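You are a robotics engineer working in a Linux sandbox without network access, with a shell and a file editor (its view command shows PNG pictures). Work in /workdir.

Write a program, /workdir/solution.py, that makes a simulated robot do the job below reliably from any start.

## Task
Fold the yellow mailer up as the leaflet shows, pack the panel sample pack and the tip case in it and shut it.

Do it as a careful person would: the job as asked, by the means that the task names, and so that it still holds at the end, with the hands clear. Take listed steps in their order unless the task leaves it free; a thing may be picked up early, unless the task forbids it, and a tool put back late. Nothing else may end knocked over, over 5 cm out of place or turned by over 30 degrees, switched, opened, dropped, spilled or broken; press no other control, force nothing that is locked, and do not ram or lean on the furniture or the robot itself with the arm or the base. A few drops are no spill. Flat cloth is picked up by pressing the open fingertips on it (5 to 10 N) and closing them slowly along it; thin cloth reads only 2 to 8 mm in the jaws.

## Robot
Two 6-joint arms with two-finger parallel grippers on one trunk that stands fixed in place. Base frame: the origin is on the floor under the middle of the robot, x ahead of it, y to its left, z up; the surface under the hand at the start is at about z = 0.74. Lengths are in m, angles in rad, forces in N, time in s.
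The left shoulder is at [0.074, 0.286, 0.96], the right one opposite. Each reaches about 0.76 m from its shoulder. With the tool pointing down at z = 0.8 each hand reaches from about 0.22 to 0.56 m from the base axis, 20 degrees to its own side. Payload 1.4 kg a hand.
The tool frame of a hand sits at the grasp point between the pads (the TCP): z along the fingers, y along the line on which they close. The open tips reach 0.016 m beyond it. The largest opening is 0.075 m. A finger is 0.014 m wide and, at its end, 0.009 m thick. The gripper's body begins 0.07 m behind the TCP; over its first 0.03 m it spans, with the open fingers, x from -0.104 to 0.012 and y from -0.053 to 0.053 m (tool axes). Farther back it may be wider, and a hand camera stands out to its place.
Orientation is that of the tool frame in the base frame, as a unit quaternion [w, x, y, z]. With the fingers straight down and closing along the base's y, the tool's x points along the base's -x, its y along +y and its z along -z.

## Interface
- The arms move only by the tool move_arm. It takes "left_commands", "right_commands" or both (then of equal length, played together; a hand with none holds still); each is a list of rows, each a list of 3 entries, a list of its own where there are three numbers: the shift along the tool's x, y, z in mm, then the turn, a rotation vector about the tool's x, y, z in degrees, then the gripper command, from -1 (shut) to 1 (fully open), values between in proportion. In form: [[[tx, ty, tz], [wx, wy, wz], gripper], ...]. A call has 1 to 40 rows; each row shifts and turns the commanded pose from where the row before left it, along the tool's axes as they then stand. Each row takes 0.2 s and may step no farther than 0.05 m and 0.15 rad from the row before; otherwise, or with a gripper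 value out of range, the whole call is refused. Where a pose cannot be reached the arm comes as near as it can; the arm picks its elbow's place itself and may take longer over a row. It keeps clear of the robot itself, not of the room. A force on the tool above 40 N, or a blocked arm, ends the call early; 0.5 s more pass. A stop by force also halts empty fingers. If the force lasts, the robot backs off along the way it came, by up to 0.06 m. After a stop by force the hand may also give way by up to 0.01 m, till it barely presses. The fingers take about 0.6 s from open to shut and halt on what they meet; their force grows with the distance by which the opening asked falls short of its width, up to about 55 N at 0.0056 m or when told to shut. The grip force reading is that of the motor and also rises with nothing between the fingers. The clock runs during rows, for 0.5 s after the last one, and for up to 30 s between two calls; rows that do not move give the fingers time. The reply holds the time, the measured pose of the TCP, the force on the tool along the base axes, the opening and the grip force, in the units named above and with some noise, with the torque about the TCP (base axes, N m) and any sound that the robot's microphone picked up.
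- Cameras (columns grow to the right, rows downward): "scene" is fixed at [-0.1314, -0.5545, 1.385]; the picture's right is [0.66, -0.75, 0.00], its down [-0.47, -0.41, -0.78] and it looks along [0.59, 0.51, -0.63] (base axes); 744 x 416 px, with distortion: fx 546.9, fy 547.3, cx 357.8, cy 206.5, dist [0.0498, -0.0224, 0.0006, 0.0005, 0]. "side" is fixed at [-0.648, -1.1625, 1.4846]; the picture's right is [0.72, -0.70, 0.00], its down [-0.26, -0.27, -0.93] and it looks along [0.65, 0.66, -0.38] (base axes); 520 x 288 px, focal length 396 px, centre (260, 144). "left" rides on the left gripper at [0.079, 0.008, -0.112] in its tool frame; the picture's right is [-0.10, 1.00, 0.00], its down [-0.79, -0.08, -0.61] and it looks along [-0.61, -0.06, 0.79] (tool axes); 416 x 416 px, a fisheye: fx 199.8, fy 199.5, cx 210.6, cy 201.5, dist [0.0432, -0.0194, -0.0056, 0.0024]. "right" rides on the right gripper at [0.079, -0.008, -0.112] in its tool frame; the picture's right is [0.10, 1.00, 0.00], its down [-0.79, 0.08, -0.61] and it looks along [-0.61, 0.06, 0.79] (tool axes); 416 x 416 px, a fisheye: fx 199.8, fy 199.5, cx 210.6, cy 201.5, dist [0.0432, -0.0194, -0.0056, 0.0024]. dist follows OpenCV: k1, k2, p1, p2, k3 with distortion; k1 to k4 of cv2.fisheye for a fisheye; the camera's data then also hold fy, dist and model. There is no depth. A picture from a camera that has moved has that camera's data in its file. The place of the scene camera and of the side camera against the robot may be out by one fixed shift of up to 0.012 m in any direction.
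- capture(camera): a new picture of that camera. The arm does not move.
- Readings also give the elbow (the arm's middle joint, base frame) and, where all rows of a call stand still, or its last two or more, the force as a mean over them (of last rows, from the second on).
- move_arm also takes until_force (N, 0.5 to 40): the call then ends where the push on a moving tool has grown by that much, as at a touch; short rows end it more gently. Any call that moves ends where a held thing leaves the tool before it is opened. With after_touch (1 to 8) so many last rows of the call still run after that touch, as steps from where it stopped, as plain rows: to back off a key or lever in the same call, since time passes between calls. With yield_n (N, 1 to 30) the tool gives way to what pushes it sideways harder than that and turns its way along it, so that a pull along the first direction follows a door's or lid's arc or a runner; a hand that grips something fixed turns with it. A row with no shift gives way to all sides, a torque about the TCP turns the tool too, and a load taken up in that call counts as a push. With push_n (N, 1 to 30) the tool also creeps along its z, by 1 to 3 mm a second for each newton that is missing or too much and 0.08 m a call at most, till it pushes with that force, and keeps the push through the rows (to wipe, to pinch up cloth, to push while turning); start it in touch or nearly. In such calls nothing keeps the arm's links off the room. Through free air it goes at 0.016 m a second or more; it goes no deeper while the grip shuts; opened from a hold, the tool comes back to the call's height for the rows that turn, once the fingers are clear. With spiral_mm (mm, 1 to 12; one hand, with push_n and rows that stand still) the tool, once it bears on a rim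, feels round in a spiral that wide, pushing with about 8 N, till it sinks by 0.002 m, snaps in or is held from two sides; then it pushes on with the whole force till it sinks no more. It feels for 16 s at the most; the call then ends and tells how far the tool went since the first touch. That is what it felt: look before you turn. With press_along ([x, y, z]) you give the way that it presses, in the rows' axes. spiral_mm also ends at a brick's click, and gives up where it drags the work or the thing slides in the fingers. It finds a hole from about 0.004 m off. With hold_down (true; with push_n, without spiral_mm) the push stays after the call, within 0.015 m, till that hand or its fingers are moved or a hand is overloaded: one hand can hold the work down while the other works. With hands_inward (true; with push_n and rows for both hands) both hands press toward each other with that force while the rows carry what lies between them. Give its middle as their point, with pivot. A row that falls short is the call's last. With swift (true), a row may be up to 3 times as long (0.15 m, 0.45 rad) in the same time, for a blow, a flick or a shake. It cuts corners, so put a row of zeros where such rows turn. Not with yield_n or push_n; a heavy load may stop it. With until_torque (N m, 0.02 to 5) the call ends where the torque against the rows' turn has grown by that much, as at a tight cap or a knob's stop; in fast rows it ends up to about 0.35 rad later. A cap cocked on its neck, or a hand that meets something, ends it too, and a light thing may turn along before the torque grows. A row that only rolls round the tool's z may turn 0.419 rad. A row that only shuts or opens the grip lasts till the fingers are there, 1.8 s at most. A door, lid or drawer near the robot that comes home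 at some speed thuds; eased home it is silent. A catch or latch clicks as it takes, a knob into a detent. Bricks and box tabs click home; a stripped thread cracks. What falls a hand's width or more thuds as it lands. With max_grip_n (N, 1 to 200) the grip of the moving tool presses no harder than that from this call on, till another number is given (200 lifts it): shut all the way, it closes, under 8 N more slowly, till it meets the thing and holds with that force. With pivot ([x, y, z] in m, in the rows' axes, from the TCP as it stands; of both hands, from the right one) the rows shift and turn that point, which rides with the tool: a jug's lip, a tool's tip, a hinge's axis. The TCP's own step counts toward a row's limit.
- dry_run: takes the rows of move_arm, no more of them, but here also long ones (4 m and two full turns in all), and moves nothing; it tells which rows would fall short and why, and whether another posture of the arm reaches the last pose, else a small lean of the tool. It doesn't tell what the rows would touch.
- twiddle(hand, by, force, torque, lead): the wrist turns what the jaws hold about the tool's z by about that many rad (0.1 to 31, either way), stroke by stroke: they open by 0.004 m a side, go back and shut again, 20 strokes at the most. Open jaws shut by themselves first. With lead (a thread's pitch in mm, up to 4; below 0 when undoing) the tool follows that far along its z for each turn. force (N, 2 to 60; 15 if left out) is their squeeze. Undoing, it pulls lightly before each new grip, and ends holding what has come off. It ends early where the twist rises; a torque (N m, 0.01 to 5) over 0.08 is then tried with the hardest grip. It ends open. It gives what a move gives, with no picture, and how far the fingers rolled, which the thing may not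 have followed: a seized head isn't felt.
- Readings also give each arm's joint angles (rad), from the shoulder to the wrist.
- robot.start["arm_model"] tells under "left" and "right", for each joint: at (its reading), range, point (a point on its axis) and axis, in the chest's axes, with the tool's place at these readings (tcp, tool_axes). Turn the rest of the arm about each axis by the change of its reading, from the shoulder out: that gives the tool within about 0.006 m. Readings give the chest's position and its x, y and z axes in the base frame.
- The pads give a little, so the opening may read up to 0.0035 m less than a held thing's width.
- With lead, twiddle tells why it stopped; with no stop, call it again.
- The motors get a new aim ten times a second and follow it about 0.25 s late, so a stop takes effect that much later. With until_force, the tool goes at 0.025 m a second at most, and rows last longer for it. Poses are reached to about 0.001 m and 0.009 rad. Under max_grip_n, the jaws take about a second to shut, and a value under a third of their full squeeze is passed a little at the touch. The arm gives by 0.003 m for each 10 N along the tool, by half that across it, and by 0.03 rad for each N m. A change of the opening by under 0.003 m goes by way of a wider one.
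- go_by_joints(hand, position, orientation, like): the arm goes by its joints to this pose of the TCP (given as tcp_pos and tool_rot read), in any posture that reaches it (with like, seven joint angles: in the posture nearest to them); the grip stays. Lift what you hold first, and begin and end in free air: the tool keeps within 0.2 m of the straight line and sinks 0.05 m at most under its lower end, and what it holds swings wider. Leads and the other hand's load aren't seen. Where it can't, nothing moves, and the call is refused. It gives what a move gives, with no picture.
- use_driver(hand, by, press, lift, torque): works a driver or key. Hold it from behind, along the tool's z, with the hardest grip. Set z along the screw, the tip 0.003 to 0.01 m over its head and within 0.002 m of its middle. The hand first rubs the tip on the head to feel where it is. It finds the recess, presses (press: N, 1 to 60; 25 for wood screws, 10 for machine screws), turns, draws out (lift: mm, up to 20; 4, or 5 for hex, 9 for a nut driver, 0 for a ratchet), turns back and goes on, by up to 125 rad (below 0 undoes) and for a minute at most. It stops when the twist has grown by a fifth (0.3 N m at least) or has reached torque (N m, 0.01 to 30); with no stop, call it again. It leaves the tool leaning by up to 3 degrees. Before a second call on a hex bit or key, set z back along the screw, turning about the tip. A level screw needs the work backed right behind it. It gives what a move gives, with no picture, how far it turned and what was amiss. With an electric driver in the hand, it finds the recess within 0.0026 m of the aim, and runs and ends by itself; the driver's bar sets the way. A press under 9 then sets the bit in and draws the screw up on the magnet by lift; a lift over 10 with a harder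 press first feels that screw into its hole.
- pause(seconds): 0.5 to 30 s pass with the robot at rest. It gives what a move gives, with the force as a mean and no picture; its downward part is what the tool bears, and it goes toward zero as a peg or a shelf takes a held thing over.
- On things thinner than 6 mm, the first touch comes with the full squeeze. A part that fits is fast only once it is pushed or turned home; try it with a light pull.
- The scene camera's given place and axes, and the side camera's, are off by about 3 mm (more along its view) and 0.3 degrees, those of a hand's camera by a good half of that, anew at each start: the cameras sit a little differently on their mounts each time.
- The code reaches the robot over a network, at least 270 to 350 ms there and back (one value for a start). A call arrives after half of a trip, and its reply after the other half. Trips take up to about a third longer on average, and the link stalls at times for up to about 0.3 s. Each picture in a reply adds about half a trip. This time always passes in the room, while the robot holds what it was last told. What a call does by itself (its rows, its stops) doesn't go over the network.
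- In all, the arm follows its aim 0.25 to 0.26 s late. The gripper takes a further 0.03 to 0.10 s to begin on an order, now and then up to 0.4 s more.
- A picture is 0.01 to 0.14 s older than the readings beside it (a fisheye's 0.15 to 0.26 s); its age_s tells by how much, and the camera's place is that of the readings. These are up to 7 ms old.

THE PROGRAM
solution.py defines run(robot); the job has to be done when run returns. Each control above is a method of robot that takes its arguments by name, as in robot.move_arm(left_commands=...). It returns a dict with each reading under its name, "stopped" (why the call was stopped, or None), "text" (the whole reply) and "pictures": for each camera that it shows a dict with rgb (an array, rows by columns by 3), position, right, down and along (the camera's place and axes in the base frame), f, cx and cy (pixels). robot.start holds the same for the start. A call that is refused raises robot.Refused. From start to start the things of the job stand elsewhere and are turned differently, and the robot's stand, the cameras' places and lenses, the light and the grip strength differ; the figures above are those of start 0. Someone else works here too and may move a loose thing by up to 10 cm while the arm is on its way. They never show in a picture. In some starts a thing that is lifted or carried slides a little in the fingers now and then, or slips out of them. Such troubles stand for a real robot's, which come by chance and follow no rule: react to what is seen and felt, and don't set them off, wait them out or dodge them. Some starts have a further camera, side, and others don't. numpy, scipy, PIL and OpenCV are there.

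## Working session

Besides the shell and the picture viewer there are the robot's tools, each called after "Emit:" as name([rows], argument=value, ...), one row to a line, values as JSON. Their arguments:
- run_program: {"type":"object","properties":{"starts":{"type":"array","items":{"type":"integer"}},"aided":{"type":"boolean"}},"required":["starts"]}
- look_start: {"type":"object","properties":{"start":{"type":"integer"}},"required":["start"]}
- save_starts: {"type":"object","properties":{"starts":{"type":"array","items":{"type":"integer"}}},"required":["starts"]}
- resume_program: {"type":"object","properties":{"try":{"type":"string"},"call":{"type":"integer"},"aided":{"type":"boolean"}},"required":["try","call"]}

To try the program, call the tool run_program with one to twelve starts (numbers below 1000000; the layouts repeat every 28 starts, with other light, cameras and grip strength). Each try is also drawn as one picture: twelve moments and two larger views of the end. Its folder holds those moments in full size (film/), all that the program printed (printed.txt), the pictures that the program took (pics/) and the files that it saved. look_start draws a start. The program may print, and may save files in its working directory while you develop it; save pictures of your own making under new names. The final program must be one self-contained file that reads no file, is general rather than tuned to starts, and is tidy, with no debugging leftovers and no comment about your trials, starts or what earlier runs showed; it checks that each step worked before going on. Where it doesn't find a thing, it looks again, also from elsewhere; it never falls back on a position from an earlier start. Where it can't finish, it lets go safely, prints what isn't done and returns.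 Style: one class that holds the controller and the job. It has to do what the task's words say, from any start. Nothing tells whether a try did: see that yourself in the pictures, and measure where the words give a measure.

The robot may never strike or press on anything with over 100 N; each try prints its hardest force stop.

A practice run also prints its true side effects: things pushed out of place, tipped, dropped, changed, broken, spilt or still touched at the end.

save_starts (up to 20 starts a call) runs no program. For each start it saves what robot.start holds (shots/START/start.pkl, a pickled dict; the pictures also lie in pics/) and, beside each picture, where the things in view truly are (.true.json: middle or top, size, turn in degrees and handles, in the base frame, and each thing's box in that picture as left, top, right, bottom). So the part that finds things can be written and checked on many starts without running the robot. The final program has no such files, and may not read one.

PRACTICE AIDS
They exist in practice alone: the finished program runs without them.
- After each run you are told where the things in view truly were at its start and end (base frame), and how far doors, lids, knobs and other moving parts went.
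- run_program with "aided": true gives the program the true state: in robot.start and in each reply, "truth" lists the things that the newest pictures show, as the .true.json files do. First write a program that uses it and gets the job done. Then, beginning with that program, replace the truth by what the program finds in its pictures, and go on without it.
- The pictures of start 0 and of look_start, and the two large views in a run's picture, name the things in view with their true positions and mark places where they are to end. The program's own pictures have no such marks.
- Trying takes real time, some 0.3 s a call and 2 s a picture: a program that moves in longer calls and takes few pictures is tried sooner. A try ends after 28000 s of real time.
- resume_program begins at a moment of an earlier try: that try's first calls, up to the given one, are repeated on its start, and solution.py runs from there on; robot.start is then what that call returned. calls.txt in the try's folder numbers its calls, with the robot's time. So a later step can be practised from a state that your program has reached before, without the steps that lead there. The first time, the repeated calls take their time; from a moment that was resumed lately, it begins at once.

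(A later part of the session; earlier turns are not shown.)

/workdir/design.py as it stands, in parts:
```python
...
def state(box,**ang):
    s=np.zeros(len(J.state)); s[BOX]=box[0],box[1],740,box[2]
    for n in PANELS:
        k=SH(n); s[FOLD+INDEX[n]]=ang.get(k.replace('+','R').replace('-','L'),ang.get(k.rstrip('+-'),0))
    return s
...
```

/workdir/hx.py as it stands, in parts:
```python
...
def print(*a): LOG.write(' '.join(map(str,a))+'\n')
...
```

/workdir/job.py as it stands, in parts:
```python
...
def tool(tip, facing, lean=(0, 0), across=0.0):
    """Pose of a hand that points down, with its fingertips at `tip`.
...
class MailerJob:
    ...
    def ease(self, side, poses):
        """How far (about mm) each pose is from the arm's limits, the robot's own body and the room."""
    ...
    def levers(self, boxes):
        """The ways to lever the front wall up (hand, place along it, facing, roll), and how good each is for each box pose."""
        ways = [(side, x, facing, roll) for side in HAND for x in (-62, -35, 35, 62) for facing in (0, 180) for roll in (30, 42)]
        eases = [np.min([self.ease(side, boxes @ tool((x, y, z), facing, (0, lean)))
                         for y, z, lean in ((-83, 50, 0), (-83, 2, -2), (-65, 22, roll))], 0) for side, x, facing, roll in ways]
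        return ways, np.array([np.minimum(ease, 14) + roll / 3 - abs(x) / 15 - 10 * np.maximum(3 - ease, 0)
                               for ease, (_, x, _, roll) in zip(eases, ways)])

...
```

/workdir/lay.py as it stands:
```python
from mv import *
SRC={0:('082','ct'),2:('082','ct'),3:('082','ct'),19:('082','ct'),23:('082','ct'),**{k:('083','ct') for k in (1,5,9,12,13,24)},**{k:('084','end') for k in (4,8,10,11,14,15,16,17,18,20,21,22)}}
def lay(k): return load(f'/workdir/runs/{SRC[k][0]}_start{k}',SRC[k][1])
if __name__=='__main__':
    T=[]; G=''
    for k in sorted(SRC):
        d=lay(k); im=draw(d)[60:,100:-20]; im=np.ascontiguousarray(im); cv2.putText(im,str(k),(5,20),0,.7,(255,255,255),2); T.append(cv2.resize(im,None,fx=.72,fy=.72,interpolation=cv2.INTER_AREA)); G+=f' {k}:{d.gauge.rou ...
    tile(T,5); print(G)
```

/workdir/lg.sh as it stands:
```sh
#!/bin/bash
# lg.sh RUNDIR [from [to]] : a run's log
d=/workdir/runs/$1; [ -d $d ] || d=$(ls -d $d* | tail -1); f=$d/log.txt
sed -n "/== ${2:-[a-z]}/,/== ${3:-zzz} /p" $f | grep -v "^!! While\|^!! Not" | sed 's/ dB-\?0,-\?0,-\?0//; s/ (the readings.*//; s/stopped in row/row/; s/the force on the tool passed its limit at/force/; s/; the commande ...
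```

```bash
cd /workdir && cat mont.py; ls runs/083_start24/pics | tail -22 | tr '\n' ' '; tail -75 runs/083_start24/calls.txt | head -40 | cut -c1-150; W=150 ./lg.sh 083_start24 ftf sl
```

```text
"montage of a run's pictures: mont.py RUN n1 n2 .. (call numbers); scene pictures are cropped round the box"
import sys,glob,json,cv2,numpy as np
d=glob.glob(f'/workdir/runs/{sys.argv[1]}*')[0]; fs=sorted(glob.glob(d+'/pics/*.png')); T=[]
for a in sys.argv[2:]:
    f=glob.glob(d+f'/film/{a[1:]}*')[0] if a[0]=='f' else min(fs,key=lambda f:abs(int(f.split('/')[-1].split('_')[0])-int(a)))
    im=cv2.imread(f)
    if im.shape[1]>im.shape[0]:
        y=(np.minimum(im[...,2],im[...,1]).astype(int)-im[...,0]>50); y[:,int(.62*im.shape[1]):]=0; r,c=np.nonzero(y); S=int(im.shape[0]*.62)
        r0=int(np.clip(np.median(r)-S*.58,0,im.shape[0]-S)); c0=int(np.clip(np.median(c)-S/2,0,im.shape[1]-S)); im=im[r0:r0+S,c0:c0+S]
    im=cv2.resize(im,(340,340),interpolation=cv2.INTER_CUBIC); cv2.putText(im,f.split('/')[-1][:9],(4,14),0,.5,(0,0,255),1); T.append(im)
n=min(4,len(T)); T+=[0*T[0]]*(-len(T)%n)
cv2.imwrite('/workdir/v/m.png',np.vstack([np.hstack(T[i:i+n]) for i in range(0,len(T),n)]))
660_scene.json 660_scene.png 662_right.json 662_right.png 663_scene.json 663_scene.png 666_left.json 666_left.png 667_scene.json 667_scene.png 671_left.json 671_left.png 672_scene.json 672_scene.png 675_left.json 675_left.png 676_scene.json 676_scene.png 680_left.json 680_left.png 681_scene.json 681_scene.png 588 1119.1 s move_arm
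589 1119.4 s capture
590 1119.8 s capture
591 1122.0 s move_arm
592 1123.0 s move_arm
593 1124.8 s move_arm
594 1125.1 s capture
595 1130.5 s move_arm
596 1130.8 s capture
597 1131.3 s capture
598 1133.7 s move_arm
599 1137.7 s move_arm
600 1138.0 s capture
601 1140.1 s move_arm
602 1142.3 s move_arm
603 1144.1 s pause
604 1144.4 s capture
605 1145.9 s move_arm
606 1149.8 s move_arm
607 1150.0 s capture
608 1150.5 s capture
609 1162.4 s move_arm
610 1164.2 s move_arm
611 1164.5 s capture
612 1165.0 s capture
613 1165.4 s capture
614 1167.2 s move_arm
615 1169.4 s move_arm
616 1169.7 s capture
617 1170.1 s capture
618 1175.6 s move_arm
619 1175.9 s capture
620 1176.4 s capture
621 1180.1 s move_arm
622 1181.1 s move_arm
623 1182.2 s move_arm
624 1183.1 s move_arm
625 1187.6 s move_arm
626 1187.8 s capture
627 1191.4 s move_arm
== ftf call 544 t 1040
placed w8.6 g50 #549 -85,-7,35 ln0,-33 F-5,-3,3 
room tuck 28 [ 434. -104.  742.  -80.] #549 
lid w2.1 g50 #560 -64,62,110 ln-66,5 F-3,-3,1 
tuck w0.1 g37 #578 19,39,169 ln19,-44 F1,2,6 dB2,-7,-2 lid=0 tuck=95
 end #586 tuck=53
== flw call 586 t 1111
room wing 40 [ 427. -109.  742.  -81.] #586 
wall w8.6 g50 #594 86,-15,34 ln0,-40 F0,-3,1 i+=89 w+=91
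wing90 w48.4 g0 #600 -79,53,101 ln-66,3 F-5,-3,1 w-=90
  STOP#602 row 3 (left hand): the held thing left the tool
pinched w4.6 g5 #604 -55,63,101 ln-66,3 F0,1,0 dB9,3,-1 w+=93 t-=90 w-=172
 end #608 w-=98
== sl call 608 t 1150
```

```bash
cd /workdir && ls runs/083_start24/pics | grep png | awk -F_ '$1>612 && $1<660' | tr '\n' ' '; python3 mont.py 083_start24 619 626 628 632 634 636 640 643
```

```text
614_scene.png 616_left.png 617_scene.png 620_scene.png 624_scene.png 627_left.png 628_scene.png 631_right.png 632_scene.png 633_scene.png 636_right.png 637_scene.png 639_right.png 640_scene.png 646_scene.png 648_scene.png 652_scene.png 654_scene.png 656_scene.png 
```

View /workdir/v/m.png

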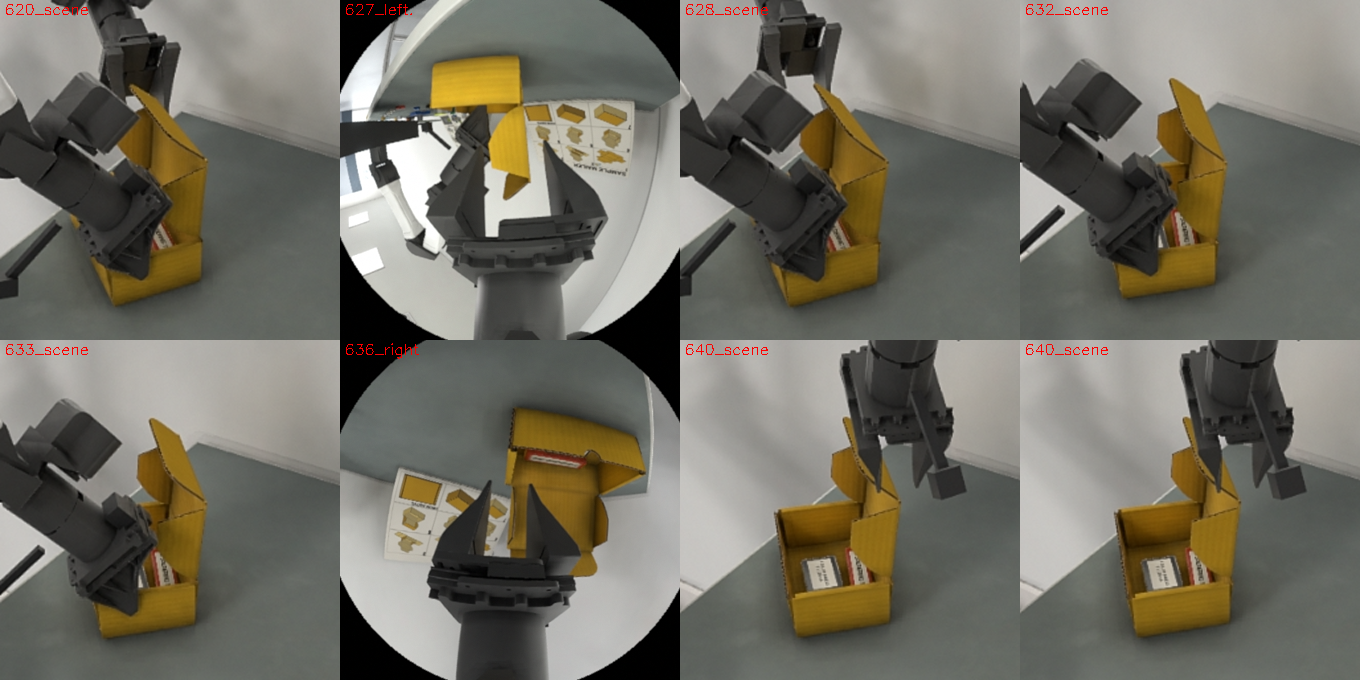

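```bash
cd /workdir && python3 mont.py 083_start24 639 646 648 652 654 656 660 662
```

```text
(no output)
```

View /workdir/v/m.png

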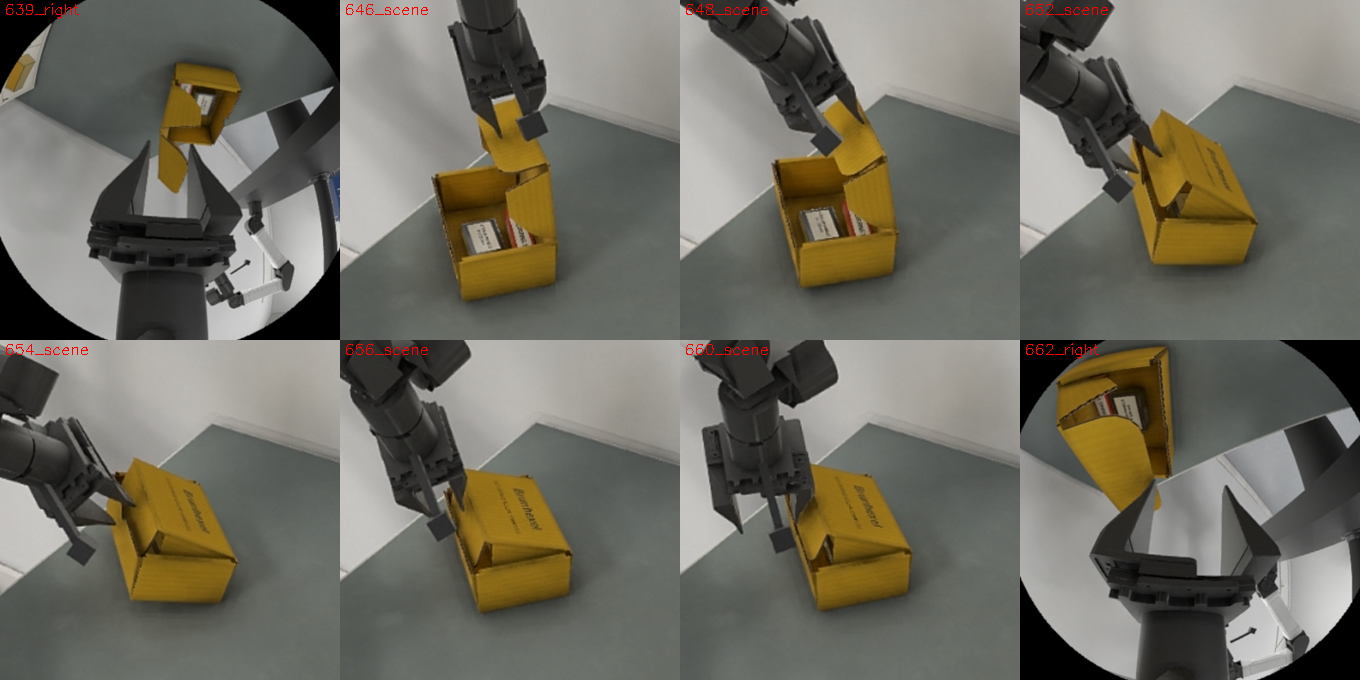

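```bash
cd /workdir && export MALLOC_TRIM_THRESHOLD_=1000000000 MALLOC_MMAP_THRESHOLD_=1000000000 OPENBLAS_NUM_THREADS=1 && cat mv.py && python3 lay.py
```

```text
"map views: mv.py RUN mark"
from hx import *
def load(path,mark):
    m=pickle.load(open(path+'/marks.pkl','rb'))[mark]; d=Dev.__new__(Dev); d.__dict__.update(copy.deepcopy(m['d'])); d.build_card_model(); d.m=m; d.robot=types.SimpleNamespace(ang=m['ang'],things=m['things'],n=m['n']); return d
def draw(d,boxes=(),k=2):
    im=np.zeros(d.clutter.shape+(3,),'u1'); im[d.support>0]=(90,120,100); im[d.clutter<0]=(200,200,200); im=cv2.resize(im,None,fx=k,fy=k,interpolation=0)
    px=lambda q:np.int32(((np.asarray(q)[...,:2]-MAP_CORNER)/MAP_STEP+.5)*k)
    for n,o in d.walls: t=np.array([-n[1],n[0]]); cv2.line(im,px(n*o+t*2000),px(n*o-t*2000),(255,0,255))
    for nm,P in d.items.items(): cv2.fillPoly(im,[px(apply(P,np.array([(1,1,0),(-1,1,0),(-1,-1,0),(1,-1,0)])*ITEMS[nm]/2))],(255,0,0) if nm[0]=='t' else (0,0,255))
    for st,col in ((d.state,(255,220,0)),*boxes):
        F=d.panel_frames(st)
        for i,pn in enumerate(PANELS.values()): cv2.polylines(im,[px(apply(d.box(st)@F[i],np.c_[pn[3],np.zeros(len(pn[3]))]))],True,col)
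    cv2.line(im,px((165,-440)),px((165,440)),(0,255,255))
    return np.ascontiguousarray(im.transpose(1,0,2)[::-1,::-1])
def tile(T,n=3):
    while len(T)%n: T.append(T[0]*0)
    cv2.imwrite('v/a.png',np.vstack([np.hstack(T[i:i+n]) for i in range(0,len(T),n)])[...,::-1])
if __name__=='__main__':
    T=[]
    for mark in sys.argv[2:]:
      for p in sorted(glob.glob(f'runs/{sys.argv[1]}*')):
        d=load(p,mark); T.append(draw(d)); o=p[5:]+' '+mark
        for nm,P in d.items.items():
            t=d.m['things']['tip case' if nm[0]=='t' else 'panel sample pack']; g=getattr(d,'gauge',np.zeros(4))
            o+=f" {nm} {P[:2,3]+g[:2]-np.array(t['centre'][:2])*1000} {(np.degrees(np.arctan2(P[1,0],P[0,0]))-t['yaw']+90)%180-90:.0f}"
        print(o,[(round(np.degrees(np.arctan2(n[1],n[0]))),round(v)) for n,v in d.walls])
    tile(T)
 0:[ 4.  1. -3.  0.] 1:[11.  7. -1.  1.] 2:[12. -3. -2. -0.] 3:[ 9.  5. -1.  1.] 4:[ 4.  3. -4. -0.] 5:[ 0.  3.  1. -0.] 8:[ 5.  1. -3.  0.] 9:[12. -0. -4.  0.] 10:[-2.  1. -1.  0.] 11:[-13.   2.   1.   1.] 12:[ 3.  1. -1.  1.] 13:[-6. -2. -1. -1.] 14:[ 9.  0. -2.  0.] 15:[73. -1. 26.  4.] 16:[-4.  3. -1.  1.] 17:[15. -0. -2. -0.] 18:[ 3. -1. -1.  0.] 19:[-4.  0. -1.  1.] 20:[ 6.  1. -1.  1.] 21:[ 7. -2. -0.  0.] 22:[-4.  1. -1.  0.] 23:[ 5.  2. -1. -0.] 24:[ 5. -2. -2. -0.]
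```

View /workdir/v/a.png

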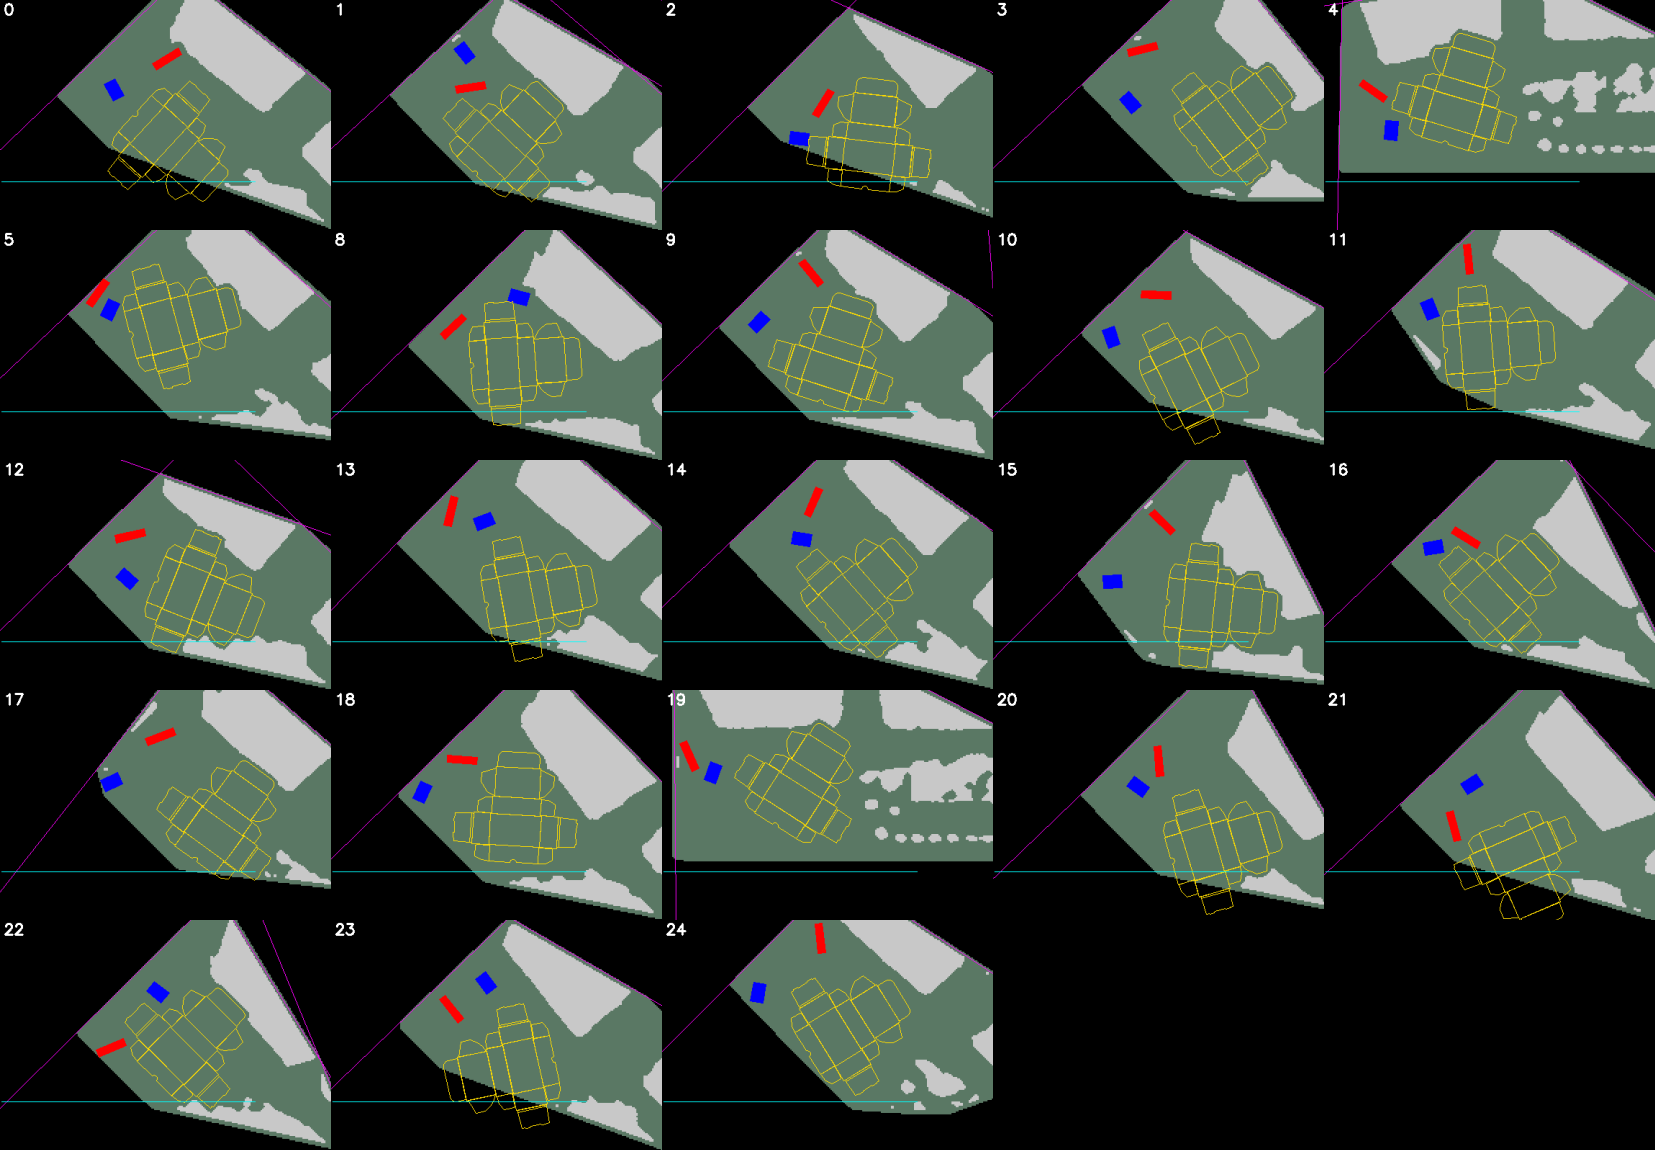

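```bash
cd /workdir && export MALLOC_TRIM_THRESHOLD_=1000000000 MALLOC_MMAP_THRESHOLD_=1000000000 OPENBLAS_NUM_THREADS=1 && cat > t1.py <<'E'
from lay import *
for k in sorted(SRC):
    d=lay(k); B=d.box()
    ways,m=d.levers(B)
    def le(w,B): 
        side,x,facing,roll=w; return min(d.ease(side,B@tool((x,y,z),facing,(0,lean))) for y,z,lean in ((-83,50,0),(-83,2,-2),(-65,22,roll)))
    L=max((round(le(w,B)),w) for w in ways)
    G=sorted([(round(min(d.ease(s,B@tool((x,y,z),f)) for y,z in ((-80,8),(-54,22),(-80,85)))),s,x,f) for s in HAND for x in (-64,-50,50,64) for f in (0,180)])[::-1]
    old=[g for g in G if (g[2],g[3]) in ((50,0),(-50,180))]
    print(k,round(d.state[BOX][3]),'lever',L,'grip',G[0],'old',old[0], 'book',[g[0] for g in G if g[1:]==(1,50,0)])
E
python3 t1.py; W=130 ./lg.sh 083_start9 rfw fbw | head -40
```

```text
0 138 lever (53, (1, -35, 0, 42)) grip (58, 1, 50, 0) old (58, 1, 50, 0) book [58]
1 -133 lever (10, (1, -62, 0, 42)) grip (16, 1, -64, 0) old (-22, -1, -50, 180) book [-24]
2 -97 lever (-31, (1, 62, 180, 42)) grip (-23, 1, 64, 180) old (-23, 1, 50, 0) book [-23]
3 -142 lever (57, (1, -35, 0, 30)) grip (78, 1, -50, 0) old (13, 1, 50, 0) book [13]
4 -107 lever (26, (1, 62, 0, 30)) grip (65, -1, -64, 180) old (63, -1, -50, 180) book [57]
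5 -165 lever (48, (1, 62, 0, 42)) grip (45, 1, 64, 0) old (40, 1, 50, 0) book [40]
8 184 lever (57, (1, -35, 0, 42)) grip (49, 1, -50, 0) old (15, 1, 50, 0) book [15]
9 -108 lever (12, (1, -62, 0, 42)) grip (19, 1, -64, 0) old (-14, -1, -50, 180) book [-16]
10 -154 lever (19, (1, -62, 0, 42)) grip (24, 1, -64, 0) old (-17, -1, -50, 180) book [-22]
11 -176 lever (22, (1, 62, 0, 42)) grip (30, 1, 64, 0) old (30, 1, 50, 0) book [30]
12 158 lever (52, (1, -35, 0, 30)) grip (53, 1, -50, 0) old (44, 1, 50, 0) book [44]
13 -169 lever (65, (1, -62, 0, 42)) grip (66, 1, -50, 0) old (13, 1, 50, 0) book [13]
14 -138 lever (37, (1, -62, 0, 42)) grip (44, 1, -64, 0) old (-4, -1, -50, 180) book [-10]
15 -186 lever (29, (1, -35, 0, 30)) grip (58, 1, -50, 0) old (-14, 1, 50, 0) book [-14]
16 -137 lever (48, (1, -62, 0, 42)) grip (55, 1, -64, 0) old (7, -1, -50, 180) book [1]
17 -126 lever (27, (1, -62, 0, 42)) grip (35, 1, -64, 0) old (-17, -1, -50, 180) book [-21]
18 -93 lever (-1, (1, -62, 0, 42)) grip (6, 1, -64, 0) old (0, -1, -50, 180) book [-1]
19 -123 lever (40, (1, 62, 0, 30)) grip (61, -1, -64, 180) old (60, -1, -50, 180) book [47]
20 -164 lever (7, (1, -62, 0, 42)) grip (13, 1, -50, 0) old (-22, -1, -50, 180) book [-42]
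21 114 lever (20, (1, -62, 0, 30)) grip (71, 1, -64, 0) old (36, 1, -50, 180) book [27]
22 -135 lever (61, (1, -62, 0, 30)) grip (65, 1, -64, 0) old (19, -1, -50, 180) book [13]
23 12 lever (22, (1, 62, 180, 42)) grip (30, 1, 64, 180) old (13, 1, -50, 180) book [-119]
24 -148 lever (57, (1, 35, 0, 42)) grip (48, 1, 50, 0) old (48, 1, 50, 0) book [48]
== rfw call 83 t 205
down w58.6 g0 #90 -60,-114,-2 ln-1,-2 F-1,-1,26 
shut w54.4 g6 #92 -60,-114,-2 ln-1,-2 F-3,-1,24 
roll w53.0 g10 #94 -60,-111,11 ln0,11 F-2,-2,23 F=13
roll w35.3 g0 #96 -62,-103,22 ln1,25 F1,3,14 F=3
 end #100 
== rfw2 call 100 t 234
down w59.8 g0 #110 -62,-113,-2 ln-1,-2 F0,0,26 
shut w57.1 g4 #112 -61,-113,-2 ln-1,-2 F-1,1,24 
roll w55.2 g10 #114 -62,-111,11 ln0,11 F0,-3,21 F=15
roll w54.3 g11 #116 -63,-108,26 ln1,26 F-1,2,20 F=30
roll w50.6 g8 #118 -64,-101,41 ln2,40 F0,5,17 F=45
 end #122 F=19
== rfw3 call 122 t 268
down w59.5 g0 #130 -62,-114,-1 ln-1,-2 F1,-3,16 F=16
shut w54.1 g6 #132 -62,-113,-2 ln-1,-3 F-2,-2,18 
roll w52.6 g11 #134 -63,-110,11 ln0,11 F0,-1,21 F=27
roll w52.4 g8 #136 -63,-107,25 ln1,26 F0,2,19 F=42
roll w50.6 g8 #138 -64,-99,39 ln2,40 F0,6,18 F=57
 end #142 F=26
== rfw4 call 142 t 299
down w57.3 g0 #152 -60,-109,-2 ln-1,-2 F1,0,18 
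shut w50.0 g5 #154 -60,-109,-2 ln-1,-3 F-1,-2,17 F=28
roll w36.3 g7 #156 -61,-98,7 ln-1,9 F-2,2,19 F=66
 end #160 F=35
== fbw call 160 t 327
```

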